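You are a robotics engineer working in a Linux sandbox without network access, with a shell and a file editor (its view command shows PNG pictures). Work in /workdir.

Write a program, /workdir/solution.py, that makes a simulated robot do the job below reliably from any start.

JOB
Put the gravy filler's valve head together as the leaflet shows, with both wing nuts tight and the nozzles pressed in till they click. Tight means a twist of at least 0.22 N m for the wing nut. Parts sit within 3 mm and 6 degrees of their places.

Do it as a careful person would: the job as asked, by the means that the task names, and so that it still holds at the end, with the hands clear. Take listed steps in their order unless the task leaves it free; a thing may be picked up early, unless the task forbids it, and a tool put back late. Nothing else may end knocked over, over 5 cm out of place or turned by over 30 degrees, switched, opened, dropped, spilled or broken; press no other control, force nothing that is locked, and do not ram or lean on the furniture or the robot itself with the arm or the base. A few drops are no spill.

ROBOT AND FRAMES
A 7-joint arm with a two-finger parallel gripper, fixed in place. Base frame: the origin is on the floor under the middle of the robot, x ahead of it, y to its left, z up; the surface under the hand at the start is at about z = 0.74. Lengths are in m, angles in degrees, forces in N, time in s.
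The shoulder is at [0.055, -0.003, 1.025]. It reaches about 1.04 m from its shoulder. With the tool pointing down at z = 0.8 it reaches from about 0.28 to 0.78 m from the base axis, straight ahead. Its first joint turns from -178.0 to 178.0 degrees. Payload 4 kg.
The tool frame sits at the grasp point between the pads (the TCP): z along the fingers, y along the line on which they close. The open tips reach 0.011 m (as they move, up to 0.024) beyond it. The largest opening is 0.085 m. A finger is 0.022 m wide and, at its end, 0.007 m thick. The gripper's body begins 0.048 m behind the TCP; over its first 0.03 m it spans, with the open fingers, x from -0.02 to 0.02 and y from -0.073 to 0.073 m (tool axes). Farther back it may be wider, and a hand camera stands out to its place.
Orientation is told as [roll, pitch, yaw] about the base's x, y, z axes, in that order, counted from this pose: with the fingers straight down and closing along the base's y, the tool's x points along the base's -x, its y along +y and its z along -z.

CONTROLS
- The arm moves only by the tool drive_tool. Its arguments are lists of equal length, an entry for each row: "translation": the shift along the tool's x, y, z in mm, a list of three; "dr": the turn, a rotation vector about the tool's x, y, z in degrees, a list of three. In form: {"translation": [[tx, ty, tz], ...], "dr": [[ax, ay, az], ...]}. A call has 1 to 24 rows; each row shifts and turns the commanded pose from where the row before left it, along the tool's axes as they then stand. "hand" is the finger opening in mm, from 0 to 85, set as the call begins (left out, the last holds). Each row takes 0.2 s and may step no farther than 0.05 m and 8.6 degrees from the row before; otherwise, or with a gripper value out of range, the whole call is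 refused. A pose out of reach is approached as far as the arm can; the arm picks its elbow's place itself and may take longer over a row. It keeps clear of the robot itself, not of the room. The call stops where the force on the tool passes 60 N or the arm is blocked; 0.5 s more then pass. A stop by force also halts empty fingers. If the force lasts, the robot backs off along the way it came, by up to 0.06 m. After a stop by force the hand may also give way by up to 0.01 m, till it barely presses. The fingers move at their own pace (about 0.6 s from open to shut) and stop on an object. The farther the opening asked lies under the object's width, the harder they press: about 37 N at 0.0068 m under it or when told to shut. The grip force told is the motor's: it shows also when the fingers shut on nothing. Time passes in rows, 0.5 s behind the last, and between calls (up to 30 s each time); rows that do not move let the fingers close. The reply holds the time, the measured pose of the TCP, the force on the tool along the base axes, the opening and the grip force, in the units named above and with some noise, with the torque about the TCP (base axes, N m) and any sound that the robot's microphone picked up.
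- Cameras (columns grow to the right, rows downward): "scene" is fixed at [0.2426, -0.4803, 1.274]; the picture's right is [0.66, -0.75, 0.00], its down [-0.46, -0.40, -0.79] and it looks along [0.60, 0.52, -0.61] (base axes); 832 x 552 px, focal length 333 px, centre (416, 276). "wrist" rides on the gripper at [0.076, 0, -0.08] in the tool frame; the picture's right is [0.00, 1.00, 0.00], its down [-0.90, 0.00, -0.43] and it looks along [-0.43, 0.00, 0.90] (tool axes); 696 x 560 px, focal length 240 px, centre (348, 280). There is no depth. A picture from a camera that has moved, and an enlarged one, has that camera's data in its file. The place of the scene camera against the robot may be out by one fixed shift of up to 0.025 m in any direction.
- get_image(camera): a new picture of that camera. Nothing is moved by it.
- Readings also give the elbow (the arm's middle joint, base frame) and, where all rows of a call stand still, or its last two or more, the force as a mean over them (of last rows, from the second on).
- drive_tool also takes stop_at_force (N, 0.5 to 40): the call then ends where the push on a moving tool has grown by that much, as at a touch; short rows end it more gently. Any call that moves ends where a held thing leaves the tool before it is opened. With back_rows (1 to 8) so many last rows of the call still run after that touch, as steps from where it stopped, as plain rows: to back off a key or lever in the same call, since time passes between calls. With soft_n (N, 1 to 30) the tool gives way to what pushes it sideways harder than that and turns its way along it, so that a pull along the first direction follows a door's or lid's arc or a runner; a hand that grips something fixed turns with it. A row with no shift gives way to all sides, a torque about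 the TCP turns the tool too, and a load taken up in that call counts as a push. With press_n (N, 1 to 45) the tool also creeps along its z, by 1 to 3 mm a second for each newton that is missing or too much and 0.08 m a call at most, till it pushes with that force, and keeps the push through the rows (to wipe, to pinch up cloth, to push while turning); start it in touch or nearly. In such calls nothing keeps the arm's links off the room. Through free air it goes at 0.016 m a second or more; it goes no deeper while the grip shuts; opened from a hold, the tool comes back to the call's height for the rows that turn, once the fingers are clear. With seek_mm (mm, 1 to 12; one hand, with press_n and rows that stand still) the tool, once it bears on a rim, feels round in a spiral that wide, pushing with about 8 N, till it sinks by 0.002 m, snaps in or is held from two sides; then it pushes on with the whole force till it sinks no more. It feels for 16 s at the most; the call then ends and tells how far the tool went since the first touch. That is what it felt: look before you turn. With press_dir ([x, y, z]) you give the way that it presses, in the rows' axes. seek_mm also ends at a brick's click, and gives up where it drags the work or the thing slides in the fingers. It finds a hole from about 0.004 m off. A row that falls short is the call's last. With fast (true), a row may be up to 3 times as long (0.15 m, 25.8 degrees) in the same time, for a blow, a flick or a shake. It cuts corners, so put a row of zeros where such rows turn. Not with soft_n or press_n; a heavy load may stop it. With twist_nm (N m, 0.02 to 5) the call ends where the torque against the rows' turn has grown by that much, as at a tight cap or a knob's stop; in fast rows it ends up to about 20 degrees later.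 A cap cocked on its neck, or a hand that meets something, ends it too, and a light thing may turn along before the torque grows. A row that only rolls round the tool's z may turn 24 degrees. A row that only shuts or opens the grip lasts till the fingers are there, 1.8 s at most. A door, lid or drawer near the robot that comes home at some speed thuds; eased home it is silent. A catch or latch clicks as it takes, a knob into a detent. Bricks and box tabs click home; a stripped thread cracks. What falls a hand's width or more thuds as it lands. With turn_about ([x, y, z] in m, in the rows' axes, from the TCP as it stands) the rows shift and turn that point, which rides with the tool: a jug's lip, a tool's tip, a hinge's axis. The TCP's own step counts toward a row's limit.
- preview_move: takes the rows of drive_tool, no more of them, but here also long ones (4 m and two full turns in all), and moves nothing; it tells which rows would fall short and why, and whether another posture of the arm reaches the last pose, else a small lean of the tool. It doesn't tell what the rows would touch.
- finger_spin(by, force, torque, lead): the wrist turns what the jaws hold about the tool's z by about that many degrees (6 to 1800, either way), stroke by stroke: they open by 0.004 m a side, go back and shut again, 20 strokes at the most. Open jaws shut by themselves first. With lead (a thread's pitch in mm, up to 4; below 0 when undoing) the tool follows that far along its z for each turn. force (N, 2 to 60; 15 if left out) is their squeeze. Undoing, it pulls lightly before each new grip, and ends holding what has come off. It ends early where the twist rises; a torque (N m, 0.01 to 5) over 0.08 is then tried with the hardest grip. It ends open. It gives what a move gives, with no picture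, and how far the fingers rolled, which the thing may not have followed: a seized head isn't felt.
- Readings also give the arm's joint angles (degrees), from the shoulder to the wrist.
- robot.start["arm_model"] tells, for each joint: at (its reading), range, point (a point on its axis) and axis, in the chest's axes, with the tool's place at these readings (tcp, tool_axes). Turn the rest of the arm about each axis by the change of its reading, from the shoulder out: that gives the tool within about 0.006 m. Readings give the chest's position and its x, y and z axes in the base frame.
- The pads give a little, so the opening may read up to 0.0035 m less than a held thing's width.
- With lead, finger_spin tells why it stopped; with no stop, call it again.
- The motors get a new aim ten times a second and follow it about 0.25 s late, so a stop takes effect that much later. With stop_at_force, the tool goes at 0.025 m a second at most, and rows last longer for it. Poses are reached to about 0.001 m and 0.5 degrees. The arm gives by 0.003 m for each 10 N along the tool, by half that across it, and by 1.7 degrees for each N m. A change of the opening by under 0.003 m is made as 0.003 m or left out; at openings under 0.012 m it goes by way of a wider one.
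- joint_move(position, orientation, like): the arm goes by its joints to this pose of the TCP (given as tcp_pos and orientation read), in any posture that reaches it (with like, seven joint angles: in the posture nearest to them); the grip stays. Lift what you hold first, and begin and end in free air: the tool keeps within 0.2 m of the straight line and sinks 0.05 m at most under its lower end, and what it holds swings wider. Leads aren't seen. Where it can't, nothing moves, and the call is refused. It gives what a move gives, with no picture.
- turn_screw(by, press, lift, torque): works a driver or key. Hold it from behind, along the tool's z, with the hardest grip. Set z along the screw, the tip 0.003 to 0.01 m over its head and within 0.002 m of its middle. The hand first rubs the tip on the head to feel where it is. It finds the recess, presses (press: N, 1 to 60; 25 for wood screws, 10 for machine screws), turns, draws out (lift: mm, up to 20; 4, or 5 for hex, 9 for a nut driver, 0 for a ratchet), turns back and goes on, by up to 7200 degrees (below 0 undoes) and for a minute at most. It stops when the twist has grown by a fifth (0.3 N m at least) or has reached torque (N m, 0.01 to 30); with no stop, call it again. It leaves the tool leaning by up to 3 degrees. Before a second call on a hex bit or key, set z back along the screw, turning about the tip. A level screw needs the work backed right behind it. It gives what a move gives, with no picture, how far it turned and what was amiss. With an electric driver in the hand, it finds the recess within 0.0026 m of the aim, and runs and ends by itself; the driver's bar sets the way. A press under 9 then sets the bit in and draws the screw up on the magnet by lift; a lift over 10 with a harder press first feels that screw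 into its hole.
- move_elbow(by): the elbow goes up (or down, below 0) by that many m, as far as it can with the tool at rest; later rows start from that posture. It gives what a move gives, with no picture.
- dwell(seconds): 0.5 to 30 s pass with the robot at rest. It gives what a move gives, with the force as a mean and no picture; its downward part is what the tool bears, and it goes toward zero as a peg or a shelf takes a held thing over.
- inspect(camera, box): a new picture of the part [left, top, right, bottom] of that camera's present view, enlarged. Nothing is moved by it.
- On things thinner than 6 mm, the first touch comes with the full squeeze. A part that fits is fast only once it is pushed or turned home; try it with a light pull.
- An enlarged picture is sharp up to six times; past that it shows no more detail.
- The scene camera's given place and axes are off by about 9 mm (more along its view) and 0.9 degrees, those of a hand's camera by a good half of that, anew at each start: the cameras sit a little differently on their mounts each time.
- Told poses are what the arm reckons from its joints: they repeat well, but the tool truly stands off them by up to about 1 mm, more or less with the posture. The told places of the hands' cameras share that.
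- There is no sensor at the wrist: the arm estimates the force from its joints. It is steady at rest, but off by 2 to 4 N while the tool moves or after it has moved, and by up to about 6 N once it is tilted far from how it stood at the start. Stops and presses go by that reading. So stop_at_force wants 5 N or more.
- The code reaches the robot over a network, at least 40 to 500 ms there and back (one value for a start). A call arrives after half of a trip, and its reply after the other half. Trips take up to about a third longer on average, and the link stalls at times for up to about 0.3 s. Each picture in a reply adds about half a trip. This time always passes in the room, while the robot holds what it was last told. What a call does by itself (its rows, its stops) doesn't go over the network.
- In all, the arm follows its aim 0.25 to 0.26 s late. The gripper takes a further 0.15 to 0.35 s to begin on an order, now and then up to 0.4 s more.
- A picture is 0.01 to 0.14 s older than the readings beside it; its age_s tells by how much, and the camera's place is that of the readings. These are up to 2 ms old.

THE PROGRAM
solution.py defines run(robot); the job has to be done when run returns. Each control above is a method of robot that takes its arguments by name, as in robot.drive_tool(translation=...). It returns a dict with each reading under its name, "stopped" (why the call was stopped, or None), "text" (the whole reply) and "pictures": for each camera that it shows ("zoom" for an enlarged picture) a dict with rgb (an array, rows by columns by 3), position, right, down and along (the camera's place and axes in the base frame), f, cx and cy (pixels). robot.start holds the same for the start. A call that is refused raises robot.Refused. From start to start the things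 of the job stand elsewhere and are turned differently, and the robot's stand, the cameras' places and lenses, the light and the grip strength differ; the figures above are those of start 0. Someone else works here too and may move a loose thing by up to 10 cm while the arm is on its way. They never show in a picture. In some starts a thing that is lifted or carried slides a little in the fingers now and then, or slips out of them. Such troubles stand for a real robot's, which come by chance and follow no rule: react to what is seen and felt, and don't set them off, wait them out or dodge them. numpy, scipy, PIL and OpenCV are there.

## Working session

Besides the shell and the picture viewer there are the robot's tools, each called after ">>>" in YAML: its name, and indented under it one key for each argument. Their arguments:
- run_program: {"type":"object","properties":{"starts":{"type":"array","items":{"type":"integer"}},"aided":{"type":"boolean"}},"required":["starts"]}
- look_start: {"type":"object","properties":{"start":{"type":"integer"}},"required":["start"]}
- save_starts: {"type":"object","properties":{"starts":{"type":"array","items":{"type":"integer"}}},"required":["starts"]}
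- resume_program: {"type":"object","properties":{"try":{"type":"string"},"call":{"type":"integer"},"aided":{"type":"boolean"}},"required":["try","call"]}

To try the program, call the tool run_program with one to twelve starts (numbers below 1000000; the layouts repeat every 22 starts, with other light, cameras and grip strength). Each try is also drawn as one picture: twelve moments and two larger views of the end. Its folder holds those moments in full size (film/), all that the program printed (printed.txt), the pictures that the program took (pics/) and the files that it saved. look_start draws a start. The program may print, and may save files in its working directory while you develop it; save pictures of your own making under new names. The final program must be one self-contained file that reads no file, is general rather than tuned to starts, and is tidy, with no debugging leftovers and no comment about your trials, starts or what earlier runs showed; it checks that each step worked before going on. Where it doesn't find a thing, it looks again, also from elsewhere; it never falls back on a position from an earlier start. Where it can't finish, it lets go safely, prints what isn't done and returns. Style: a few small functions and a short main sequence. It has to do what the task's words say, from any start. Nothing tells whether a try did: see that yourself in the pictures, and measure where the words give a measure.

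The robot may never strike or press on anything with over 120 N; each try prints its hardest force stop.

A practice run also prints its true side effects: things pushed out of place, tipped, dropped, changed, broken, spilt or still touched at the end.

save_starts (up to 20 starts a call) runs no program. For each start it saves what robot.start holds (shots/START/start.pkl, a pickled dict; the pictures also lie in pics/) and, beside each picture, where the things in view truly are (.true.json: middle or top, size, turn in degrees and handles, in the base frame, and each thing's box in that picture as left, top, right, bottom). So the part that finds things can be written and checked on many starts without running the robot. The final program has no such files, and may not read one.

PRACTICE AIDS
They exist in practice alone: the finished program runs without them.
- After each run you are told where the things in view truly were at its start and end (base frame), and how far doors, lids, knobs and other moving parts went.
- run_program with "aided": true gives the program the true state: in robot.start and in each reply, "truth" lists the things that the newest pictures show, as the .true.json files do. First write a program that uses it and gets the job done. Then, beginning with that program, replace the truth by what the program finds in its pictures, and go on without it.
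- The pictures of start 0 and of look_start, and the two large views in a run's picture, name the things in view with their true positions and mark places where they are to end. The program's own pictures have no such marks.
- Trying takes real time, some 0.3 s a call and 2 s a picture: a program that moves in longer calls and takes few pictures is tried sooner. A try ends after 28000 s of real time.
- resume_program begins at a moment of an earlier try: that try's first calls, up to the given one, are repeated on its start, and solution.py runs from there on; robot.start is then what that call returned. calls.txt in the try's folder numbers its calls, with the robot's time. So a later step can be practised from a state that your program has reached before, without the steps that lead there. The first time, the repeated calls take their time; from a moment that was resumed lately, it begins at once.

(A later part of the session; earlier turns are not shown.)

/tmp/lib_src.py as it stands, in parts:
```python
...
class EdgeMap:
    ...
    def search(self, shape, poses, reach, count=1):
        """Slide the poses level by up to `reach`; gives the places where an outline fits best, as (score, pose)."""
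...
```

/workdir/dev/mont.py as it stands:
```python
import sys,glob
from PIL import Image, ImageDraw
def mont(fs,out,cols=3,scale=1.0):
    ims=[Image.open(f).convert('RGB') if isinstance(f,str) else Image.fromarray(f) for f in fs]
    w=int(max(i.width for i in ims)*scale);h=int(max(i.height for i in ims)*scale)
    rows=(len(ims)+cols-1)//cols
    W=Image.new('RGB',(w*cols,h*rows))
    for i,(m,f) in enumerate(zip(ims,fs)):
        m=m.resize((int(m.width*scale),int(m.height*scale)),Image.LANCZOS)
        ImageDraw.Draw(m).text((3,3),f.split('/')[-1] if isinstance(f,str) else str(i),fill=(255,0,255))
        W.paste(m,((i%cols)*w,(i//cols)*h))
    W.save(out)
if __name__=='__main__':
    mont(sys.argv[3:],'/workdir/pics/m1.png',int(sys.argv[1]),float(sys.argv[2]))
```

>>> run_program:
  starts: [61,62,63,65,67,69,70,78,79,80,81,82]
  aided: true

```text
start 61: the program ran to its end; ended at 2275 s after 1168 calls; force stops 0; side effects: none; picture: runs/025_start61/film.png
truly, at the start (base frame, m): valve seat middle [0.476, 0.42, 0.755], turned -90.0 degrees; valve seat middle [0.455, 0.469, 0.751], turned 176.0 degrees; valve seat middle [0.795, 0.493, 0.751], turned 17.0 degrees; poppet middle [0.751, 0.128, 0.759], turned 145.0 degrees; poppet middle [0.547, 0.235, 0.752], turned 91.0 degrees; poppet middle [0.706, 0.572, 0.759], turned 76.0 degrees; spring middle [0.669, 0.495, 0.771], turned -177.0 degrees; spring middle [0.517, 0.293, 0.753], turned 78.0 degrees; spring middle [0.607, 0.259, 0.753], turned 89.0 degrees; sight tube middle [0.735, -0.048, 0.765], turned 1.0 degrees; sight tube middle [0.641, -0.257, 0.783], turned -101.0 degrees; sight tube middle [0.616, -0.339, 0.765], turned 8.0 degrees; head cover middle [0.667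, 0.076, 0.758], turned -87.0 degrees; wing nut middle [0.589, -0.162, 0.767], turned -88.0 degrees; wing nut middle [0.497, -0.217, 0.749], turned -99.0 degrees; nozzle middle [0.52, -0.322, 0.752], turned -133.0 degrees
truly, at the end (base frame, m): valve seat middle [0.55, 0.044, 0.781], turned -151.0 degrees; valve seat middle [0.55, 0.099, 0.781], turned -81.0 degrees; valve seat middle [0.55, 0.156, 0.781], turned 78.0 degrees; poppet middle [0.551, 0.044, 0.797], turned -78.0 degrees; poppet middle [0.55, 0.156, 0.797], turned 138.0 degrees; spring middle [0.55, 0.045, 0.815], turned 80.0 degrees; sight tube middle [0.55, 0.099, 0.804], turned -179.0 degrees; sight tube middle [0.549, 0.155, 0.804], turned 34.0 degrees; sight tube middle [0.551, 0.044, 0.804], turned 126.0 degrees; head cover middle [0.55, 0.1, 0.835], turned -90.0 degrees; wing nut middle [0.55, -0.006, 0.853], turned 21.0 degrees; wing nut middle [0.55, 0.206, 0.853], turned -103.0 degrees; nozzle middle [0.55, 0.044, 0.853], turned -108.0 degrees; nozzle middle [0.55, 0.156, 0.853], turned -57.0 degrees; nozzle middle [0.55, 0.1, 0.853], turned -89.0 degrees; cover rest middle [0.667, 0.076, 0.746], turned -87.0 degrees
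The valve head is together: the wing nuts are tight and the nozzles are home.

start 62: the program ran to its end; ended at 2042 s after 1027 calls; force stops 0; side effects: none; picture: runs/025_start62/film.png
truly, at the start (base frame, m): valve seat middle [0.526, 0.367, 0.751], turned 122.0 degrees; valve seat middle [0.755, 0.009, 0.751], turned -2.0 degrees; valve seat middle [0.487, 0.096, 0.751], turned 9.0 degrees; poppet middle [0.8, 0.229, 0.759], turned -151.0 degrees; poppet middle [0.731, 0.059, 0.759], turned 92.0 degrees; poppet middle [0.643, 0.349, 0.759], turned -4.0 degrees; spring middle [0.667, 0.281, 0.771], turned 147.0 degrees; spring middle [0.638, 0.074, 0.753], turned -153.0 degrees; spring middle [0.774, 0.296, 0.753], turned -169.0 degrees; sight tube middle [0.567, -0.508, 0.783], turned -174.0 degrees; sight tube middle [0.479, -0.406, 0.76], turned -96.0 degrees; sight tube middle [0.615, -0.194, 0.76], turned 23.0 degrees; head cover middle [0.675, -0.1, 0.758], turned -90.0 degrees; wing nut middle [0.461, -0.489, 0.749], turned 124.0 degrees; wing nut middle [0.572, -0.334, 0.767], turned -16.0 degrees; nozzle middle [0.458, -0.048, 0.752], turned 140.0 degrees
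truly, at the end (base frame, m): sight tube middle [0.551, -0.155, 0.804], turned 35.0 degrees; head cover middle [0.55, -0.101, 0.835], turned -90.0 degrees; wing nut middle [0.55, 0.006, 0.853], turned -52.0 degrees; wing nut middle [0.55, -0.206, 0.853], turned 106.0 degrees; nozzle middle [0.55, -0.156, 0.853], turned -108.0 degrees; nozzle middle [0.55, -0.045, 0.853], turned -30.0 degrees; nozzle middle [0.55, -0.101, 0.853], turned 93.0 degrees; cover rest middle [0.675, -0.1, 0.746], turned -90.0 degrees; drying board middle [0.632, -0.418, 0.749], turned -96.0 degrees; leaflet middle [0.91, -0.068, 0.873], turned -82.0 degrees
The valve head is together: the wing nuts are tight and the nozzles are home.

start 63: the program ran to its end; ended at 2369 s after 1128 calls; force stops 0; side effects: none; picture: runs/025_start63/film.png
truly, at the start (base frame, m): valve seat middle [0.789, 0.375, 0.755], turned 84.0 degrees; valve seat middle [0.624, 0.367, 0.769], turned -121.0 degrees; valve seat middle [0.711, 0.333, 0.769], turned 161.0 degrees; poppet middle [0.564, 0.585, 0.759], turned 160.0 degrees; poppet middle [0.416, 0.507, 0.759], turned 103.0 degrees; poppet middle [0.455, 0.138, 0.759], turned -158.0 degrees; spring middle [0.609, 0.419, 0.771], turned -24.0 degrees; spring middle [0.487, 0.179, 0.749], turned -93.0 degrees; spring middle [0.756, 0.125, 0.753], turned 48.0 degrees; sight tube middle [0.458, 0.086, 0.76], turned 82.0 degrees; sight tube middle [0.675, -0.109, 0.783], turned -2.0 degrees; sight tube middle [0.671, -0.348, 0.765], turned 163.0 degrees; head cover middle [0.688, 0.078, 0.758], turned -93.0 degrees; wing nut middle [0.559, -0.19, 0.767], turned 43.0 degrees; wing nut middle [0.525, -0.319, 0.753], turned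 -155.0 degrees; nozzle middle [0.605, 0.016, 0.752], turned -169.0 degrees
truly, at the end (base frame, m): poppet middle [0.551, 0.043, 0.797], turned -135.0 degrees; spring middle [0.551, 0.042, 0.815], turned 107.0 degrees; sight tube middle [0.55, 0.043, 0.804], turned -121.0 degrees; head cover middle [0.551, 0.1, 0.835], turned -90.0 degrees; wing nut middle [0.55, -0.006, 0.853], turned 109.0 degrees; wing nut middle [0.55, 0.206, 0.853], turned -27.0 degrees; nozzle middle [0.551, 0.044, 0.853], turned 101.0 degrees; nozzle middle [0.551, 0.1, 0.853], turned -91.0 degrees; nozzle middle [0.551, 0.156, 0.853], turned 52.0 degrees; cover rest middle [0.687, 0.078, 0.746], turned -93.0 degrees; drying board middle [0.63, -0.2, 0.749], turned -90.0 degrees; leaflet middle [0.913, 0.015, 0.873], turned -88.0 degrees
The valve head is together: the wing nuts are tight and the nozzles are home.

start 65: the program ran to its end; ended at 1491 s after 693 calls; force stops 0; side effects: none; picture: runs/025_start65/film.png
truly, at the start (base frame, m): valve seat middle [0.776, 0.352, 0.751], turned 161.0 degrees; valve seat middle [0.528, 0.205, 0.757], turned 177.0 degrees; valve seat middle [0.473, 0.319, 0.751], turned 118.0 degrees; poppet middle [0.484, 0.523, 0.759], turned -50.0 degrees; poppet middle [0.757, 0.082, 0.759], turned -173.0 degrees; poppet middle [0.477, 0.214, 0.759], turned 130.0 degrees; spring middle [0.796, 0.414, 0.753], turned 23.0 degrees; spring middle [0.671, 0.44, 0.771], turned 102.0 degrees; spring middle [0.487, 0.386, 0.753], turned 42.0 degrees; sight tube middle [0.548, -0.255, 0.783], turned 88.0 degrees; sight tube middle [0.474, -0.274, 0.765], turned -83.0 degrees; sight tube middle [0.551, -0.395, 0.765],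 turned -116.0 degrees; head cover middle [0.67, 0.068, 0.758], turned -99.0 degrees; wing nut middle [0.656, -0.385, 0.749], turned -122.0 degrees; wing nut middle [0.483, -0.098, 0.752], turned 85.0 degrees; nozzle middle [0.836, -0.263, 0.752], turned 73.0 degrees
truly, at the end (base frame, m): valve seat middle [0.55, 0.106, 0.781], turned -103.0 degrees; valve seat middle [0.55, -0.006, 0.781], turned -148.0 degrees; valve seat middle [0.549, 0.051, 0.784], turned -67.0 degrees; poppet middle [0.551, -0.006, 0.797], turned -155.0 degrees; poppet middle [0.547, 0.054, 0.799], turned 43.0 degrees; poppet middle [0.55, 0.107, 0.797], turned -64.0 degrees; spring middle [0.544, 0.056, 0.817], turned 119.0 degrees; spring middle [0.551, -0.005, 0.815], turned 162.0 degrees; spring middle [0.549, 0.108, 0.815], turned -137.0 degrees; sight tube middle [0.44, 0.31, 0.765], turned 12.0 degrees; sight tube middle [0.55, 0.107, 0.805], turned 157.0 degrees; sight tube middle [0.551, -0.395, 0.765], turned -116.0 degrees; head cover middle [0.67, 0.068, 0.758], turned -99.0 degrees; wing nut middle [0.656, -0.385, 0.749], turned -122.0 degrees; wing nut middle [0.483, -0.098, 0.752], turned 85.0 degrees; nozzle middle [0.836, -0.263, 0.752], turned 73.0 degrees
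Stopped: no valve seat is left to be seen. Steps not done: valve seat, poppet, spring, sight tube, cover, wing nut, nozzle

start 67: the program ran to its end; ended at 1850 s after 986 calls; force stops 0; side effects: none; picture: runs/025_start67/film.png
truly, at the start (base frame, m): valve seat middle [0.77, 0.398, 0.751], turned 96.0 degrees; valve seat middle [0.528, 0.274, 0.751], turned -129.0 degrees; valve seat middle [0.473, 0.135, 0.751], turned -153.0 degrees; poppet middle [0.404, 0.571, 0.759], turned -166.0 degrees; poppet middle [0.419, 0.179, 0.759], turned -41.0 degrees; poppet middle [0.741, 0.239, 0.759], turned -16.0 degrees; spring middle [0.661, 0.536, 0.753], turned -17.0 degrees; spring middle [0.65, 0.303, 0.771], turned 32.0 degrees; spring middle [0.548, 0.357, 0.771], turned 162.0 degrees; sight tube middle [0.634, -0.05, 0.76], turned -117.0 degrees; sight tube middle [0.661, -0.158, 0.783], turned -116.0 degrees; sight tube middle [0.62, -0.228, 0.783], turned 98.0 degrees; head cover middle [0.7, 0.085, 0.758], turned 82.0 degrees; wing nut middle [0.463, -0.17, 0.749], turned 25.0 degrees; wing nut middle [0.557, -0.337, 0.767], turned -9.0 degrees; nozzle middle [0.354, -0.23, 0.752], turned -35.0 degrees
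truly, at the end (base frame, m): valve seat middle [0.55, 0.156, 0.781], turned -174.0 degrees; valve seat middle [0.55, 0.1, 0.781], turned -128.0 degrees; sight tube middle [0.55, 0.156, 0.804], turned -160.0 degrees; sight tube middle [0.549, 0.043, 0.804], turned 17.0 degrees; sight tube middle [0.55, 0.101, 0.804], turned -82.0 degrees; head cover middle [0.551, 0.099, 0.835], turned 90.0 degrees; wing nut middle [0.55, 0.206, 0.853], turned 125.0 degrees; wing nut middle [0.55, -0.006, 0.853], turned -50.0 degrees; nozzle middle [0.551, 0.155, 0.853], turned -91.0 degrees; nozzle middle [0.551, 0.1, 0.853], turned 12.0 degrees; nozzle middle [0.551, 0.043, 0.853], turned -107.0 degrees; cover rest middle [0.675, 0.1, 0.746], turned -90.0 degrees; drying board middle [0.643, -0.219, 0.749], turned -86.0 degrees; leaflet middle [0.885, 0.142, 0.873], turned -94.0 degrees
The valve head is together: the wing nuts are tight and the nozzles are home.

start 69: the program ran to its end; ended at 2113 s after 1070 calls; force stops 0; side effects: none; picture: runs/025_start69/film.png
truly, at the start (base frame, m): valve seat middle [0.677, 0.338, 0.769], turned -76.0 degrees; valve seat middle [0.614, 0.442, 0.751], turned -169.0 degrees; valve seat middle [0.579, 0.276, 0.769], turned -173.0 degrees; poppet middle [0.567, 0.142, 0.763], turned 4.0 degrees; poppet middle [0.411, 0.222, 0.759], turned 68.0 degrees; poppet middle [0.813, 0.382, 0.759], turned 177.0 degrees; spring middle [0.754, 0.167, 0.753], turned 51.0 degrees; spring middle [0.77, 0.241, 0.753], turned 134.0 degrees; spring middle [0.497, 0.436, 0.753], turned 55.0 degrees; sight tube middle [0.629, -0.329, 0.783], turned 33.0 degrees; sight tube middle [0.801, -0.301, 0.76], turned -82.0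 degrees; sight tube middle [0.49, -0.181, 0.765], turned 146.0 degrees; head cover middle [0.717, -0.01, 0.758], turned -106.0 degrees; wing nut middle [0.632, -0.273, 0.767], turned 9.0 degrees; wing nut middle [0.477, -0.077, 0.749], turned 136.0 degrees; nozzle middle [0.416, -0.209, 0.752], turned -56.0 degrees
truly, at the end (base frame, m): valve seat middle [0.55, 0.056, 0.781], turned -167.0 degrees; valve seat middle [0.55, 0.0, 0.781], turned -37.0 degrees; sight tube middle [0.55, -0.001, 0.804], turned -102.0 degrees; sight tube middle [0.551, 0.057, 0.804], turned -4.0 degrees; head cover middle [0.549, 0.0, 0.835], turned -90.0 degrees; wing nut middle [0.55, 0.106, 0.853], turned -110.0 degrees; wing nut middle [0.55, -0.106, 0.853], turned -35.0 degrees; nozzle middle [0.549, 0.056, 0.853], turned -98.0 degrees; nozzle middle [0.549, 0.0, 0.853], turned -96.0 degrees; nozzle middle [0.549, -0.056, 0.853], turned -57.0 degrees; cover rest middle [0.712, 0.029, 0.746], turned -82.0 degrees; drying board middle [0.63, -0.3, 0.749], turned -90.0 degrees; leaflet middle [0.891, -0.028, 0.873], turned -90.0 degrees
The valve head is together: the wing nuts are tight and the nozzles are home.

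start 70: the program ran to its end; ended at 2030 s after 1014 calls; force stops 0; side effects: none; picture: runs/025_start70/film.png
truly, at the start (base frame, m): valve seat middle [0.696, 0.442, 0.769], turned -118.0 degrees; valve seat middle [0.635, 0.146, 0.755], turned -86.0 degrees; valve seat middle [0.486, 0.025, 0.751], turned 151.0 degrees; poppet middle [0.445, 0.273, 0.759], turned -79.0 degrees; poppet middle [0.676, 0.204, 0.759], turned -108.0 degrees; poppet middle [0.835, 0.348, 0.759], turned -51.0 degrees; spring middle [0.592, 0.497, 0.753], turned -122.0 degrees; spring middle [0.469, 0.244, 0.749], turned -86.0 degrees; spring middle [0.747, 0.063, 0.753], turned -128.0 degrees; sight tube middle [0.568, -0.391, 0.765], turned 19.0 degrees; sight tube middle [0.772, -0.258, 0.765], turned 75.0 degrees; sight tube middle [0.65, -0.42, 0.76], turned 7.0 degrees; head cover middle [0.676, 0.029, 0.758], turned -89.0 degrees; wing nut middle [0.565, -0.112, 0.749], turned 12.0 degrees; wing nut middle [0.755, -0.369, 0.749], turned -150.0 degrees; nozzle middle [0.426, -0.038, 0.752], turned -2.0 degrees
truly, at the end (base frame, m): valve seat middle [0.55, 0.106, 0.781], turned -88.0 degrees; valve seat middle [0.55, -0.006, 0.781], turned 133.0 degrees; valve seat middle [0.55, 0.05, 0.781], turned -119.0 degrees; sight tube middle [0.549, 0.05, 0.804], turned -116.0 degrees; sight tube middle [0.55, 0.106, 0.804], turned 180.0 degrees; sight tube middle [0.551, -0.007, 0.804], turned -147.0 degrees; head cover middle [0.549, 0.049, 0.835], turned -90.0 degrees; wing nut middle [0.55, 0.156, 0.853], turned 109.0 degrees; wing nut middle [0.55, -0.056, 0.853], turned 0.0 degrees; nozzle middle [0.549, 0.106, 0.853], turned -41.0 degrees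; nozzle middle [0.549, -0.006, 0.853], turned -89.0 degrees; nozzle middle [0.549, 0.049, 0.853], turned -90.0 degrees; cover rest middle [0.676, 0.029, 0.746], turned -89.0 degrees; drying board middle [0.63, -0.25, 0.749], turned -90.0 degrees; leaflet middle [0.894, 0.04, 0.873], turned -94.0 degrees
The valve head is together: the wing nuts are tight and the nozzles are home.

start 78: the program ran to its end; ended at 2698 s after 1291 calls; force stops 0; side effects: none; picture: runs/025_start78/film.png
truly, at the start (base frame, m): valve seat middle [0.347, -0.615, 0.751], turned -37.0 degrees; valve seat middle [0.383, -0.548, 0.755], turned 87.0 degrees; valve seat middle [0.585, -0.473, 0.751], turned 165.0 degrees; poppet middle [0.31, -0.739, 0.759], turned 12.0 degrees; poppet middle [0.24, -0.504, 0.759], turned 121.0 degrees; poppet middle [0.33, -0.79, 0.759], turned 62.0 degrees; spring middle [0.346, -0.658, 0.753], turned -83.0 degrees; spring middle [0.25, -0.626, 0.753], turned 150.0 degrees; spring middle [0.407, -0.593, 0.753], turned 54.0 degrees; sight tube middle [-0.267, -0.549, 0.76], turned 86.0 degrees; sight tube middle [0.124, -0.457, 0.765], turned 153.0 degrees; sight tube middle [-0.071, -0.686, 0.783], turned -88.0 degrees; head cover middle [0.2, -0.675, 0.758], turned -180.0 degrees; wing nut middle [-0.047, -0.769, 0.749], turned -113.0 degrees; wing nut middle [-0.112, -0.762, 0.752], turned 46.0 degrees; nozzle middle [0.194, -0.392, 0.752], turned 65.0 degrees
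truly, at the end (base frame, m): valve seat middle [0.256, -0.551, 0.781], turned 68.0 degrees; valve seat middle [0.2, -0.55, 0.781], turned -134.0 degrees; valve seat middle [0.144, -0.55, 0.781], turned -129.0 degrees; sight tube middle [0.256, -0.551, 0.804], turned 11.0 degrees; sight tube middle [0.144, -0.551, 0.804], turned -102.0 degrees; sight tube middle [0.2, -0.55, 0.804], turned 32.0 degrees; head cover middle [0.2, -0.55, 0.835], turned -180.0 degrees; wing nut middle [0.306, -0.55, 0.853], turned 22.0 degrees; wing nut middle [0.094, -0.55, 0.853], turned 31.0 degrees; nozzle middle [0.256, -0.55, 0.853], turned -4.0 degrees; nozzle middle [0.2, -0.55, 0.853], turned 145.0 degrees; nozzle middle [0.144, -0.551, 0.853], turned 164.0 degrees; cover rest middle [0.2, -0.675, 0.746], turned 180.0 degrees; drying board middle [0.532, -0.647, 0.749], turned -176.0 degrees; leaflet middle [0.187, -0.926, 0.873], turned 179.0 degrees
The valve head is together: the wing nuts are tight and the nozzles are home.

start 79: the program ran to its end; ended at 2338 s after 1016 calls; force stops 0; side effects: none; picture: runs/025_start79/film.png
truly, at the start (base frame, m): valve seat middle [0.575, 0.216, 0.751], turned -51.0 degrees; valve seat middle [0.603, 0.409, 0.769], turned -81.0 degrees; valve seat middle [0.746, 0.221, 0.751], turned -151.0 degrees; poppet middle [0.453, 0.352, 0.759], turned 103.0 degrees; poppet middle [0.804, 0.402, 0.752], turned -140.0 degrees; poppet middle [0.383, 0.147, 0.759], turned 139.0 degrees; spring middle [0.596, 0.328, 0.771], turned -114.0 degrees; spring middle [0.492, 0.443, 0.753], turned -64.0 degrees; spring middle [0.78, 0.467, 0.753], turned -18.0 degrees; sight tube middle [0.533, -0.4, 0.765],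 turned 179.0 degrees; sight tube middle [0.66, -0.229, 0.783], turned 134.0 degrees; sight tube middle [0.61, -0.392, 0.765], turned 76.0 degrees; head cover middle [0.696, 0.031, 0.758], turned 126.0 degrees; wing nut middle [0.48, -0.25, 0.749], turned -57.0 degrees; wing nut middle [0.772, -0.37, 0.749], turned 96.0 degrees; nozzle middle [0.388, -0.243, 0.752], turned -83.0 degrees
truly, at the end (base frame, m): sight tube middle [0.55, -0.005, 0.804], turned 124.0 degrees; head cover middle [0.55, 0.051, 0.835], turned 90.0 degrees; wing nut middle [0.55, 0.156, 0.853], turned 125.0 degrees; wing nut middle [0.55, -0.056, 0.853], turned -85.0 degrees; nozzle middle [0.55, 0.106, 0.853], turned -89.0 degrees; nozzle middle [0.55, -0.005, 0.853], turned 91.0 degrees; nozzle middle [0.55, 0.05, 0.853], turned -94.0 degrees; cover rest middle [0.703, 0.05, 0.746], turned -79.0 degrees; drying board middle [0.645, -0.241, 0.749], turned -94.0 degrees; leaflet middle [0.909, -0.042, 0.873], turned -92.0 degrees
The valve head is together: the wing nuts are tight and the nozzles are home.

start 80: the program ran to its end; ended at 2092 s after 1117 calls; force stops 0; side effects: none; picture: runs/025_start80/film.png
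truly, at the start (base frame, m): valve seat middle [0.567, 0.497, 0.751], turned -174.0 degrees; valve seat middle [0.481, 0.371, 0.755], turned -89.0 degrees; valve seat middle [0.588, 0.267, 0.769], turned 1.0 degrees; poppet middle [0.482, 0.247, 0.759], turned 70.0 degrees; poppet middle [0.752, 0.189, 0.759], turned -19.0 degrees; poppet middle [0.769, 0.35, 0.759], turned -155.0 degrees; spring middle [0.6, 0.206, 0.749], turned 132.0 degrees; spring middle [0.456, 0.342, 0.753], turned -111.0 degrees; spring middle [0.491, 0.052, 0.753], turned 67.0 degrees; sight tube middle [0.686, 0.168, 0.76], turned -179.0 degrees; sight tube middle [0.643, -0.42, 0.76], turned -178.0 degrees; sight tube middle [0.475, -0.252, 0.765], turned -53.0 degrees; head cover middle [0.625, 0.034, 0.753], turned 91.0 degrees; wing nut middle [0.557, -0.393, 0.749], turned 126.0 degrees; wing nut middle [0.38, -0.301, 0.749], turned 114.0 degrees; nozzle middle [0.405, -0.365, 0.752], turned -93.0 degrees
truly, at the end (base frame, m): valve seat middle [0.55, 0.05, 0.781], turned -127.0 degrees; valve seat middle [0.55, -0.006, 0.781], turned -12.0 degrees; valve seat middle [0.55, 0.106, 0.781], turned 60.0 degrees; poppet middle [0.551, -0.006, 0.797], turned 132.0 degrees; spring middle [0.552, -0.006, 0.815], turned -15.0 degrees; sight tube middle [0.551, 0.105, 0.804], turned -129.0 degrees; sight tube middle [0.55, -0.005, 0.804], turned 56.0 degrees; sight tube middle [0.551, 0.049, 0.804], turned 53.0 degrees; head cover middle [0.55, 0.05, 0.835], turned -90.0 degrees; wing nut middle [0.55, 0.156, 0.853], turned -121.0 degrees; wing nut middle [0.55, -0.056, 0.853], turned -148.0 degrees; nozzle middle [0.551, 0.05, 0.853], turned -118.0 degrees; nozzle middle [0.551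, 0.106, 0.853], turned -150.0 degrees; nozzle middle [0.55, -0.006, 0.853], turned 4.0 degrees; cover rest middle [0.699, 0.03, 0.746], turned -68.0 degrees; drying board middle [0.63, -0.25, 0.749], turned -90.0 degrees
The valve head is together: the wing nuts are tight and the nozzles are home.

start 81: the program ran to its end; ended at 3328 s after 1527 calls; force stops 0; side effects: none; picture: runs/025_start81/film.png
truly, at the start (base frame, m): valve seat middle [0.461, 0.32, 0.751], turned 136.0 degrees; valve seat middle [0.791, 0.308, 0.751], turned 9.0 degrees; valve seat middle [0.565, 0.221, 0.769], turned -159.0 degrees; poppet middle [0.612, 0.05, 0.759], turned 16.0 degrees; poppet middle [0.433, 0.094, 0.759], turned 40.0 degrees; poppet middle [0.648, 0.435, 0.759], turned -47.0 degrees; spring middle [0.753, 0.047, 0.753], turned 176.0 degrees; spring middle [0.716, 0.218, 0.771], turned 35.0 degrees; spring middle [0.484, 0.23, 0.753], turned -47.0 degrees; sight tube middle [0.548, -0.227, 0.76], turned -50.0 degrees; sight tube middle [0.69, -0.423, 0.783], turned -77.0 degrees; sight tube middle [0.731, -0.519, 0.765], turned -173.0 degrees; head cover middle [0.689, -0.007, 0.758], turned -87.0 degrees; wing nut middle [0.497, -0.346, 0.749], turned 145.0 degrees; wing nut middle [0.722, -0.35, 0.767], turned -105.0 degrees; nozzle middle [0.428, 0.029, 0.752], turned -132.0 degrees
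truly, at the end (base frame, m): valve seat middle [0.55, -0.107, 0.781], turned -64.0 degrees; valve seat middle [0.55, 0.005, 0.781], turned 70.0 degrees; valve seat middle [0.55, -0.051, 0.781], turned -114.0 degrees; poppet middle [0.549, -0.051, 0.797], turned -45.0 degrees; poppet middle [0.55, 0.005, 0.797], turned 115.0 degrees; poppet middle [0.551, -0.107, 0.797], turned -122.0 degrees; sight tube middle [0.551, -0.107, 0.804], turned -77.0 degrees; sight tube middle [0.55, 0.006, 0.804], turned -93.0 degrees; sight tube middle [0.55, -0.051, 0.804], turned -38.0 degrees; head cover middle [0.551, -0.05, 0.835], turned -90.0 degrees; wing nut middle [0.55, 0.056, 0.853], turned 69.0 degrees; wing nut middle [0.55, -0.156, 0.853], turned -100.0 degrees; nozzle middle [0.551, 0.006, 0.853], turned -81.0 degrees; nozzle middle [0.55, -0.106, 0.853], turned -90.0 degrees; nozzle middle [0.551, -0.05, 0.853], turned -91.0 degrees; cover rest middle [0.689, -0.007, 0.746], turned -87.0 degrees
The valve head is together: the wing nuts are tight and the nozzles are home.

start 82: the program ran to its end; ended at 2111 s after 1006 calls; force stops 0; side effects: none; picture: runs/025_start82/film.png
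truly, at the start (base frame, m): valve seat middle [0.64, 0.309, 0.769], turned -2.0 degrees; valve seat middle [0.463, 0.072, 0.751], turned 70.0 degrees; valve seat middle [0.729, 0.29, 0.769], turned 161.0 degrees; poppet middle [0.423, 0.258, 0.759], turned -171.0 degrees; poppet middle [0.489, 0.183, 0.759], turned -39.0 degrees; poppet middle [0.425, 0.339, 0.759], turned 33.0 degrees; spring middle [0.777, 0.175, 0.753], turned 55.0 degrees; spring middle [0.631, 0.073, 0.753], turned 92.0 degrees; spring middle [0.651, 0.356, 0.753], turned -23.0 degrees; sight tube middle [0.506, -0.31, 0.765], turned -158.0 degrees; sight tube middle [0.721, -0.32, 0.783], turned 89.0 degrees; sight tube middle [0.462, -0.229, 0.765], turned 132.0 degrees; head cover middle [0.716, -0.085, 0.758], turned -71.0 degrees; wing nut middle [0.585, -0.274, 0.749], turned -175.0 degrees; wing nut middle [0.589, -0.397, 0.767], turned -77.0 degrees; nozzle middle [0.655, -0.249, 0.752], turned 165.0 degrees
truly, at the end (base frame, m): valve seat middle [0.55, -0.156, 0.781], turned -167.0 degrees; valve seat middle [0.55, -0.1, 0.781], turned 175.0 degrees; valve seat middle [0.55, -0.044, 0.781], turned -78.0 degrees; poppet middle [0.549, -0.1, 0.797], turned -177.0 degrees; sight tube middle [0.551, -0.156, 0.804], turned 7.0 degrees; sight tube middle [0.549, -0.101, 0.804], turned 149.0 degrees; sight tube middle [0.55, -0.044, 0.804], turned 28.0 degrees; head cover middle [0.55, -0.101, 0.835], turned -90.0 degrees; wing nut middle [0.55, 0.006, 0.853], turned -104.0 degrees; wing nut middle [0.55, -0.206, 0.853], turned 70.0 degrees; nozzle middle [0.55, -0.157, 0.853], turned -57.0 degrees; nozzle middle [0.55, -0.101, 0.853], turned -90.0 degrees; nozzle middle [0.55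, -0.045, 0.853], turned -87.0 degrees; cover rest middle [0.716, -0.085, 0.746], turned -71.0 degrees; drying board middle [0.649, -0.4, 0.749], turned -89.0 degrees; leaflet middle [0.922, -0.012, 0.873], turned -91.0 degrees
The valve head is together: the wing nuts are tight and the nozzles are home.
```

```bash
cd /workdir; cut -c1-190 runs/025_start65/log.txt | grep -v 'scores first\| sweep'
```

```text
c1  jump
c31 body [550.3, 49.31, 740.27] -90.05 [0.0, -0.04, 0.01, 0.01, -0.01, -0.02, 0.0] 16s
c115 bench 52s [1.0, 0.81, 0.86, 1.0, 0.74] [('val', 0.63), ('val', 0.57), ('val', 0.4), ('pop', 0.64), ('pop', 0.57), ('pop', 0.52), ('spr', 0.54), ('spr', 0.54), ('spr', 0.52), ('sig', 0.7
c124 FIND cover [670.0, 68.0, 759.0] t 1 s 0.74 true[-0.2, 0.5, -0.9] t0 7s
c130 FIND valve seat [777.0, 352.0, 751.0] t 0 s 0.66 true[-1.0, 0.0, -0.3] t0 6s
c130  plan w 30 tilts 23 22 open 42 42 cost 1.97 0.14 to [550.0, 105.0, 781.0] 0 1s
c138  take True agree 0.75 moved [-0.27, -0.13, 0.01] w 30.1
c142  hand True agree 0.9 d [-0.2, 0.1, -0.6] pitch -0.1 true [-0.5, -0.5, 0.2]
c144  insert True [0.3, -0.1, -0.1] [-0.8, 2.3, 5.4] 
c149  placed 1 val score 0.85 [0.3, -0.5, 0.1] true[-0.3, -0.3, -0.3] t0
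c155 FIND valve seat [474.0, 319.0, 751.0] t 0 s 0.83 true[-0.7, 0.1, -0.3] t180 3s
c155  plan w 30 tilts 0 0 open 42 42 cost 0.92 0.0 to [550.0, 49.0, 781.0] 0 0s
c163  take True agree 0.86 moved [-0.03, -0.06, 0.0] w 30.1
c167  hand True agree 0.83 d [0.2, 0.1, 0.1] pitch 1.4 true [0.5, -0.6, 0.6]
c169  insert True [-0.0, -0.2, 0.0] [0.2, 0.9, 2.3] 
c174  placed 1 val score 0.71 [0.4, 0.1, -0.0] 
c180 FIND valve seat [528.0, 205.0, 757.0] t 78 s 0.55  5s
c180  plan w 30 tilts 50 52 open 42 42 cost 1.68 3.19 to [401.0, 429.0, 751.0] 0 4s
c188  take True agree 0.86 moved [-0.03, 0.03, -0.0] w 29.5
c195  set down True
c201 FIND valve seat [399.0, 429.0, 751.0] t 0 s 0.84  2s
c201  plan w 30 tilts 0 0 open 42 42 cost 0.92 0.0 to [550.0, -7.0, 781.0] 0 0s
c209  take True agree 0.83 moved [0.02, -0.15, 0.01] w 29.5
c213  hand True agree 0.83 d [0.2, 0.1, 0.3] pitch 1.3 true []
c215  insert True [-0.3, -0.1, 0.1] [-0.2, 3.6, 5.7] 
c220  placed 1 val score 0.74 [0.2, -0.1, 0.0] 
c226 FIND poppet [477.0, 214.0, 759.0] t 0 s 0.72  2s
c226  plan w 10 tilts 0 0 open 22 22 cost 1.11 0.0 to [550.0, 105.0, 797.0] 0 1s
c234  take True agree 0.78 moved [-0.11, -0.02, 0.0] w 10.1
c239  hand True agree 0.58 d [1.1, 0.1, 0.6] pitch -3.0 true []
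c242  insert True [0.2, -0.8, 0.6] [-1.3, 2.1, 5.7] SEEK
c247  placed 1 pop score 0.76 [0.5, -0.4, 0.1] 
c253 FIND poppet [758.0, 81.0, 759.0] t 0 s 0.68  2s
c253  plan w 10 tilts 0 0 open 22 22 cost 1.11 0.0 to [550.0, 49.0, 797.0] 0 1s
c261  take True agree 0.72 moved [-0.24, 0.07, 0.01] w 10.1
c266  hand True agree 0.66 d [1.0, 0.1, 0.6] pitch -1.5 true []
c269  insert True [0.2, -0.4, -0.2] [-0.8, 2.0, 11.6] SEEK
c274  placed 1 pop score 0.77 [0.5, -0.3, 0.0] true[-0.3, -0.3, -0.3] t0
c280 FIND poppet [485.0, 522.0, 759.0] t 0 s 0.66 true[-0.8, 0.6, -0.3] t0 1s
c280  plan w 10 tilts 0 0 open 22 22 cost 1.11 0.0 to [550.0, -7.0, 797.0] 0 0s
c289  take True agree 0.77 moved [-0.08, 0.17, -0.0] w 10.1
c293  hand True agree 0.72 d [0.5, 0.1, 0.3] pitch 0.5 true [1.4, -0.3, -0.1]
c295  insert True [0.6, 0.2, -0.1] [0.0, 1.0, 0.9] 
c300  placed 1 pop score 0.78 [0.9, 0.8, -0.0] true[0.7, 1.7, -0.3] t0
c306 FIND spring [488.0, 385.0, 753.0] t 0 s 0.6 true[-1.3, 0.7, 0.3] t0 2s
c306  plan w 17.4 tilts 0 0 open 29.4 29.4 cost 0.82 0.0 to [550.0, 105.0, 815.0] 0 1s
c314  take True agree 0.68 moved [-0.09, -0.04, -0.0] w 18.0
c319  hand True agree 0.69 d [-0.2, 0.2, -0.0] pitch -3.7 true [0.6, -0.7, -0.0]
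c321  insert True [0.0, 0.5, 0.2] [-1.0, 0.4, 3.6] 
c326  placed 1 spr score 0.58 [-0.3, 0.3, -0.0] true[-1.3, 2.7, 0.1] t0
c332 FIND spring [798.0, 414.0, 753.0] t 0 s 0.69 true[-1.5, 0.2, 0.3] t0 2s
c332  plan w 17.4 tilts 23 22 open 29.4 29.4 cost 1.01 0.14 to [550.0, 49.0, 815.0] 0 0s
c340  take True agree 0.66 moved [-0.02, 0.04, -0.0] w 17.6
c344  hand True agree 0.75 d [-0.5, 0.0, -0.4] pitch -2.0 true [-0.5, -0.1, -1.6]
c346  insert True [-0.0, 0.0, -1.0] [-0.4, 3.7, 3.7] 
c351  placed 1 spr score 0.73 [-0.2, -0.2, 0.0] true[-0.3, -0.3, 0.1] t0
c357 FIND spring [671.0, 439.0, 771.0] t 0 s 0.62 true[-1.3, 0.6, 0.3] t0 2s
c357  plan w 17.4 tilts 8 8 open 29.4 29.4 cost 0.84 0.02 to [550.0, -7.0, 815.0] 0 0s
c365  take True agree 0.72 moved [0.1, 0.07, -0.01] w 18.0
c369  hand True agree 0.74 d [-0.2, 0.1, -0.1] pitch -3.0 true [0.6, -0.3, -0.3]
c371  insert True [0.2, 0.1, -0.1] [-2.0, 2.9, 1.2] 
c376  placed 1 spr score 0.59 [0.4, 0.0, -0.0] true[0.7, 1.7, 0.1] t0
c382 FIND sight tube [474.0, -275.0, 765.0] t 0 s 0.85 true[-0.0, 0.7, 0.2] t0 2s
c382  plan w 40 tilts 0 0 open 52 52 cost 0.38 0.0 to [550.0, 105.0, 805.0] 0 1s
c390  take True agree 0.78 moved [0.1, 0.16, 0.01] w 40.0
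c395  hand True agree 0.54 d [0.1, 0.1, 0.0] pitch -0.3 true [0.7, -0.8, 0.1]
c397  insert True [-0.4, 0.6, -0.2] [0.8, 2.9, 5.6] 
c402  placed 1 sig score 0.63 [0.3, 0.8, -0.1] true[-0.3, 1.7, 0.2] t0
c408 FIND sight tube [548.0, -256.0, 783.0] t 0 s 0.85 true[-0.2, 0.8, 0.2] t0 2s
c408  plan w 40 tilts 0 0 open 52 52 cost 0.38 0.0 to [550.0, 49.0, 805.0] 0 0s
c416  take True agree 0.72 moved [-0.12, 0.07, 0.01] w 39.2
c421  hand True agree 0.52 d [0.7, 0.1, 1.2] pitch -0.7 true [0.8, -0.0, 2.7]
c424  insert False [-1.0, 2.2, 1.8] [2.0, -6.4, 10.9] SEEK
c426  jump
c432  set down True
c436  placed 1 sig score 0.56 [0.1, 1.0, -0.0] true[-0.3, 1.7, 0.2] t0
c439  placed 1 spr score 0.66 [0.2, 0.5, -0.0] true[0.7, 1.7, 0.1] t0
c442  placed 1 spr score 0.3 [-0.2, 0.2, 0.0] true[-6.3, 6.7, 2.1] t10
c448  placed 2 spr score 0.21 [-0.0, -0.4, -0.0] true[-6.3, 6.7, 2.1] t10
c451  placed 1 pop score 0.29 [-0.3, 0.2, 0.0] true[-3.3, 4.7, 1.7] t10
c457  placed 2 pop score 0.2 [0.0, 0.5, 0.0] true[-3.3, 4.7, 1.7] t10
c460  placed 1 val score 0.3 [0.1, -0.1, -0.0] true[-1.3, 1.7, 2.7] t170
c466  placed 2 val score 0.18 [-0.1, 0.0, -0.1] true[-1.3, 1.7, 2.7] t170
c466  REVIEWED 7
c693 END cpu 241 MB 345
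```

```bash
cd /workdir && sed -n '416,436p' runs/025_start65/trace.txt | cut -c1-420; ls runs/025_start65/v*.jpg | tail -14; python dev/mont.py 3 0.7 $(ls runs/025_start65/v*.jpg | tail -11 | head -9)
```

```text
416 w1223 t873 drive_tool {'translation': 11, 'stop_at_force': 20} p[548.5, -256.0, 851.0] o[0.0, 0.2, 75.1] F[-0.8, 2.4, 0.9] M[-0.35, -0.29, -0.13] w39.2 g21.8 q[5, 58, 68, 82, -54, 76, -39] 
417 w1231 t878 drive_tool {'translation': 24} p[563.3, -3.4, 929.1] o[0.2, -0.1, -126.2] F[-1.6, 2.0, 0.4] M[-0.21, -0.34, 0.0] w39.2 g22.9 q[22, 35, 38, 86, -22, 66, 73] 
418 w1233 t880 drive_tool {'translation': 5} p[549.7, 50.0, 927.8] o[0.1, -0.1, -90.2] F[1.7, 2.0, 0.5] M[-0.28, 0.22, -0.07] w39.2 g22.0 q[24, 32, 28, 88, -16, 64, 98] 
419 w1235 t881 drive_tool {'translation': 2} p[549.8, 49.7, 872.2] o[0.1, 0.0, -89.8] F[-0.8, 3.0, 0.4] M[-0.44, -0.19, -0.08] w39.2 g22.6 q[23, 36, 28, 93, -20, 55, 101] 
420 w1237 t883 dwell {'seconds': 0.8} p[549.6, 49.5, 872.0] o[0.1, 0.0, -89.8] F[-0.5, 3.0, 0.0] M[-0.45, -0.15, -0.07] w39.2 g22.6 q[23, 36, 28, 93, -20, 55, 101] 
421 w1238 inspect {'camera': 'wrist', 'box': [193.89, 197.69, 500.7, 444.54]} 
422 w1240 t886 drive_tool {'translation': 7, 'stop_at_force': 12} p[549.7, 49.5, 839.7] o[0.1, 0.5, -89.8] F[1.9, 1.5, -0.6] M[-0.19, 0.18, 0.01] w39.2 g22.8 q[22, 39, 26, 95, -21, 51, 103] 
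423 w1244 t889 drive_tool {'translation': 12, 'stop_at_force': 6} p[550.6, 50.0, 825.4] o[0.1, 0.4, -89.8] F[-0.4, 2.6, 1.2] M[-0.34, 0.02, 0.08] w39.2 g22.5 q[21, 40, 25, 95, -22, 49, 103] stopped in row 12: the force on the tool changed by as much as was asked; the commanded pose now lies on the row's line, as far along as the tool got
424 w1274 t906 drive_tool {'translation': 1, 'press_n': 10, 'seek_mm': 4, 'press_dir': [-0.01, -0.0, 1.0]} p[548.9, 51.8, 825.5] o[0.7, -0.4, -88.5] F[2.0, -6.4, 10.9] M[-0.58, -0.07, -0.02] w39.2 g22.8 q[20, 40, 22, 96, -19, 47, 102] the tool went since the first touch: [-0.0017, 0.0018, 0.0002]
425 w1287 t913 drive_tool {'translation': 15} p[437.0, 315.4, 929.1] o[0.6, 0.6, 0.1] F[-0.1, 0.4, -0.7] M[-0.08, -0.06, 0.12] w39.2 g22.4 q[39, 31, -1, 87, 0, 62, 141] 
426 w1288 t914 joint_move {'position': [0.44, 0.31, 0.93], 'orientation': [0.0, 0.0, 0.0], 'like': [39.14, 30.42, 0.0, 87.75, -0.0, 61.83, 140.86]} p[440.7, 309.1, 930.3] o[-0.1, 0.1, -0.1] F[-1.7, 3.1, 0.8] M[-0.57, -0.22, 0.03] w39.2 g22.2 q[38, 30, -1, 88, 0, 62, 141] 
427 w1290 t916 drive_tool {'translation': 3} p[440.3, 309.4, 833.4] o[-0.1, 0.1, -0.1] F[-0.8, 2.6, 0.9] M[-0.34, -0.03, 0.1] w39.2 g22.5 q[39, 38, 0, 94, 0, 48, 141] 
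428 w1293 t918 drive_tool {'translation': 9, 'stop_at_force': 12} p[440.2, 309.7, 791.3] o[-0.1, 0.1, 0.0] F[-0.1, 2.4, 0.9] M[-0.48, -0.04, 0.12] w39.2 g22.1 q[39, 42, 0, 96, 0, 42, 140] 
429 w1296 t921 drive_tool {'translation': 8, 'stop_at_force': 5} p[439.8, 309.6, 785.5] o[-0.1, 0.1, 0.0] F[-0.9, 1.8, 3.3] M[-0.24, -0.22, 0.11] w39.2 g22.4 q[39, 43, -1, 96, 1, 41, 140] stopped in row 7: the force on the tool changed by as much as was asked; the commanded pose now lies on the row's line, as far along as the tool got
430 w1297 t922 drive_tool {'translation': 1} p[439.9, 309.7, 785.5] o[-0.1, 0.1, 0.0] F[-1.0, 1.7, 3.4] M[-0.24, -0.22, 0.11] w39.2 g22.4 q[39, 43, -1, 96, 1, 41, 140] 
431 w1298 t923 drive_tool {'translation': 1, 'hand': 52.0} p[439.9, 309.6, 785.4] o[-0.1, 0.1, 0.0] F[-0.9, 1.9, 3.2] M[-0.25, -0.23, 0.12] w52.4 g0.1 q[39, 43, -1, 96, 1, 41, 140] 
432 w1299 t925 drive_tool {'translation': 4} p[440.9, 310.1, 835.5] o[-0.1, 0.1, 0.0] F[-0.6, 1.9, -0.8] M[-0.23, -0.08, -0.1] w52.4 g0.0 q[38, 38, -2, 94, 1, 48, 140] 
433 w1304 t930 drive_tool {'translation': 24, 'hand': 85} p[543.3, 134.1, 929.6] o[-0.2, -0.1, -148.2] F[-0.5, 1.2, 0.3] M[-0.18, -0.04, 0.03] w85.1 g0.1 q[38, 35, 37, 86, -22, 67, 35] 
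434 w1305 t932 drive_tool {'translation': 3, 'hand': 85} p[551.3, 105.7, 929.3] o[-0.3, -0.2, -169.4] F[-0.5, 3.2, 0.1] M[-0.44, -0.07, -0.1] w85.1 g0.1 q[37, 36, 42, 86, -25, 68, 20] 
435 w1306 t933 dwell {'seconds': 0.8} p[551.2, 105.9, 929.4] o[-0.2, -0.1, -169.3] F[-0.6, 3.3, 0.1] M[-0.46, -0.09, -0.1] w85.1 g0.0 q[37, 36, 42, 86, -25, 68, 20] 
436 w1307 inspect {'camera': 'wrist', 'box': [260.63, 184.57, 436.98, 326.47]} 
runs/025_start65/v041_take.jpg
runs/025_start65/v042_hand.jpg
runs/025_start65/v043_placed.jpg
runs/025_start65/v044_find.jpg
runs/025_start65/v045_take.jpg
runs/025_start65/v046_hand.jpg
runs/025_start65/v047_placed.jpg
runs/025_start65/v048_placed.jpg
runs/025_start65/v049_placed.jpg
runs/025_start65/v050_placed.jpg
runs/025_start65/v051_placed.jpg
runs/025_start65/v052_placed.jpg
runs/025_start65/v053_placed.jpg
runs/025_start65/v054_placed.jpg
```

View /workdir/pics/m1.png

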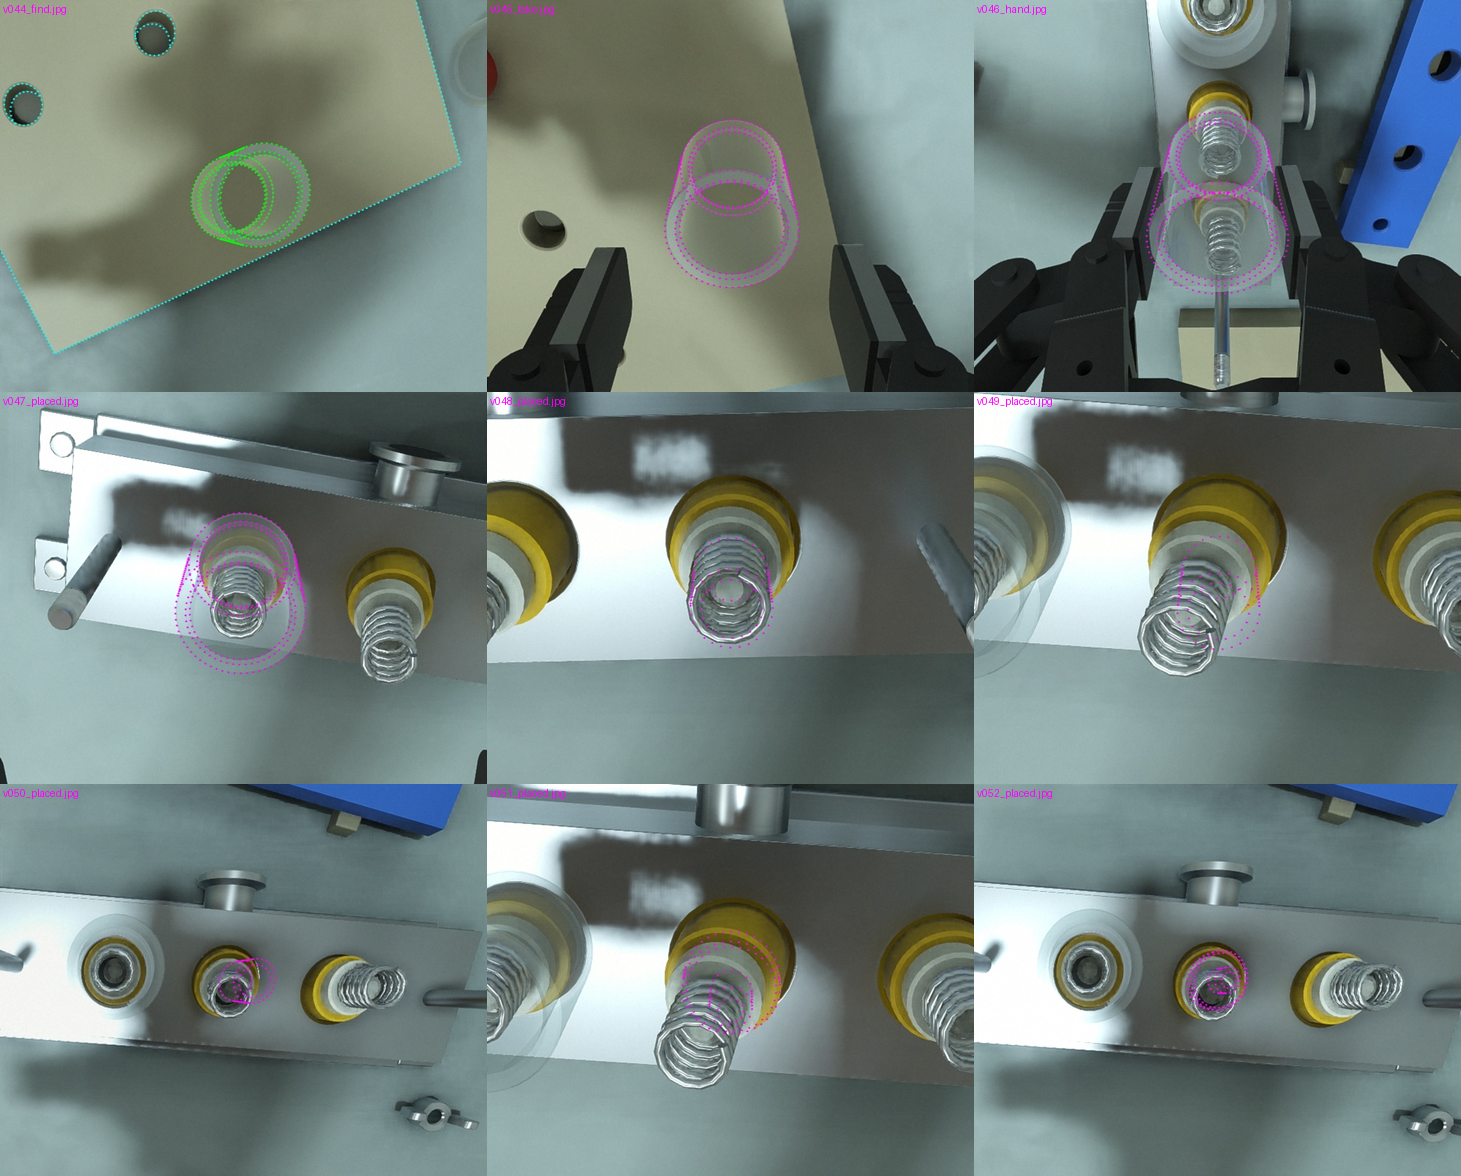

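```bash
cd /workdir && cat > dev/t_seek.py <<'EOF'
import glob,re,sys,collections,numpy as np
D=collections.defaultdict(list)
for d in sorted(sum((glob.glob(f'/workdir/runs/{p}_*') for p in sys.argv[1:]),[])):
    T={int(l.split()[0]):l for l in open(d+'/trace.txt')}; L=open(d+'/log.txt').read().splitlines()
    P=lambda n:np.array(eval(re.search(r' p(\[.*?\])',T[n]).group(1)))
    for i,l in enumerate(L):
        if 'FIND' in l: k=re.search(r'FIND ([a-z ]+) \[',l).group(1)
        x=re.search(r'c(\d+)  insert (\w+) (\[.*?\]) (\[.*?\])',l)
        if x:
            n=int(x.group(1)); e=np.array(eval(x.group(3))); seek='seek_mm' in T[n]
            before=e[2]+(P(n-1)[2]-P(n)[2] if seek else 0)
            D[k].append((seek,round(before,1),e[2],round(np.hypot(*e[:2]),1),x.group(2),d[14:],n,L[i+1].split(' ',1)[1][:60]))
for k,v in D.items():
    print(k,len(v),'seeks',sum(x[0] for x in v),'noseek z',np.percentile([x[2] for x in v if not x[0]],[0,10,50,90,100]).round(1))
    print('   ',[(float(x[1]),float(x[2]),float(x[3])) for x in sorted(v) if x[0] and x[4]=='True'])
    for x in v:
        if x[4]=='False': print('    FAIL',x)
EOF
python dev/t_seek.py 025 023 | cut -c1-1500
```

```text
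valve seat 67 seeks 9 noseek z [-1.  -0.1  0.2  0.6  1.1]
    [(4.0, -2.3, 1.0), (7.1, 0.4, 1.0), (7.8, -0.3, 1.1), (8.2, 0.2, 0.8), (8.8, 0.1, 0.7), (8.8, 0.2, 1.8), (9.0, 1.0, 1.6), (9.1, 0.3, 1.2)]
    FAIL (True, np.float64(3.6), np.float64(1.8), np.float64(1.3), 'False', '025_start69', 145, ' jump')
poppet 67 seeks 6 noseek z [-0.6 -0.3  0.2  0.8  1.2]
    [(2.7, -0.2, 0.4), (3.3, 0.6, 0.8), (10.3, -1.2, 0.9), (11.5, -0.1, 2.7), (11.9, -0.1, 0.6)]
    FAIL (True, np.float64(2.4), np.float64(1.8), np.float64(2.9), 'False', '025_start63', 261, ' jump')
spring 66 seeks 3 noseek z [-2.  -0.7  0.   0.6  1. ]
    [(1.7, -2.2, 2.5), (2.0, 0.4, 2.8), (2.1, -0.0, 2.1)]
sight tube 66 seeks 2 noseek z [-0.4 -0.1  0.3  0.6 48.5]
    [(11.3, -0.7, 2.4)]
    FAIL (False, np.float64(48.5), np.float64(48.5), np.float64(8.4), 'False', '023_start31', 479, ' set down True')
    FAIL (True, np.float64(1.7), np.float64(1.8), np.float64(2.4), 'False', '025_start65', 424, ' jump')
cover 21 seeks 1 noseek z [-0.2  0.1  0.6  1.   1.3]
    []
    FAIL (True, np.float64(13.0), np.float64(6.5), np.float64(1.8), 'False', '023_start36', 791, ' set down True')
wing nut 40 seeks 3 noseek z [-0.6 -0.4  0.1  0.4  1.1]
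    [(2.9, -0.8, 1.3), (3.1, -0.1, 0.6), (3.3, -0.6, 0.9)]
nozzle 58 seeks 34 noseek z [-0.1  0.2  0.8  1.3  1.4]
    [(1.5, -0.5, 0.2), (1.7, -0.7, 1.4), (1.7, -0.6, 0.9), (1.8, -0.5, 0.9), (1.9, -2.6, 1.2), (1.9, -0.5, 1.5), (2.0, -2.6, 0.6), (2.0, 0.3, 0.9), (2.1, -1.0, 1.4), (2.1, -0.8, 2.5), (2.1, -0.3, 2.1), (2.1, -0.2, 1.4), (2.1, 0.3, 2.6), (2.1, 0.6, 0.6), (2.2, -0.9, 2.4), (2.3, 0.1, 1.4), (2.4, -0.5, 2.6), (2.4, 0.1, 2.8), (2.5, -1.7, 1.8), (2.5, -1.4, 1.3), (2.6, -0.4, 1.9), (2.8, -1.1, 1.9), (2.8, -0.0, 1.5), (3.0, -0.7, 1.6), (3.0, -0.2, 1.1), (3.2, -1.0, 2.5), (3.2, 0.9, 2.1), (3.4, 0.8, 1.0), (3.6, 0.1, 0.3), (4.9, -0.3, 0.9), (5.7, 0.1, 1.7), (5.8, -0.3, 1.6), (6.0, 0.3, 2.3)]
    FAIL (True, np.float64(7.7), np.float64(6.1), np.float64(1.3), 'False', '025_start81', 1460, ' set down True')
```

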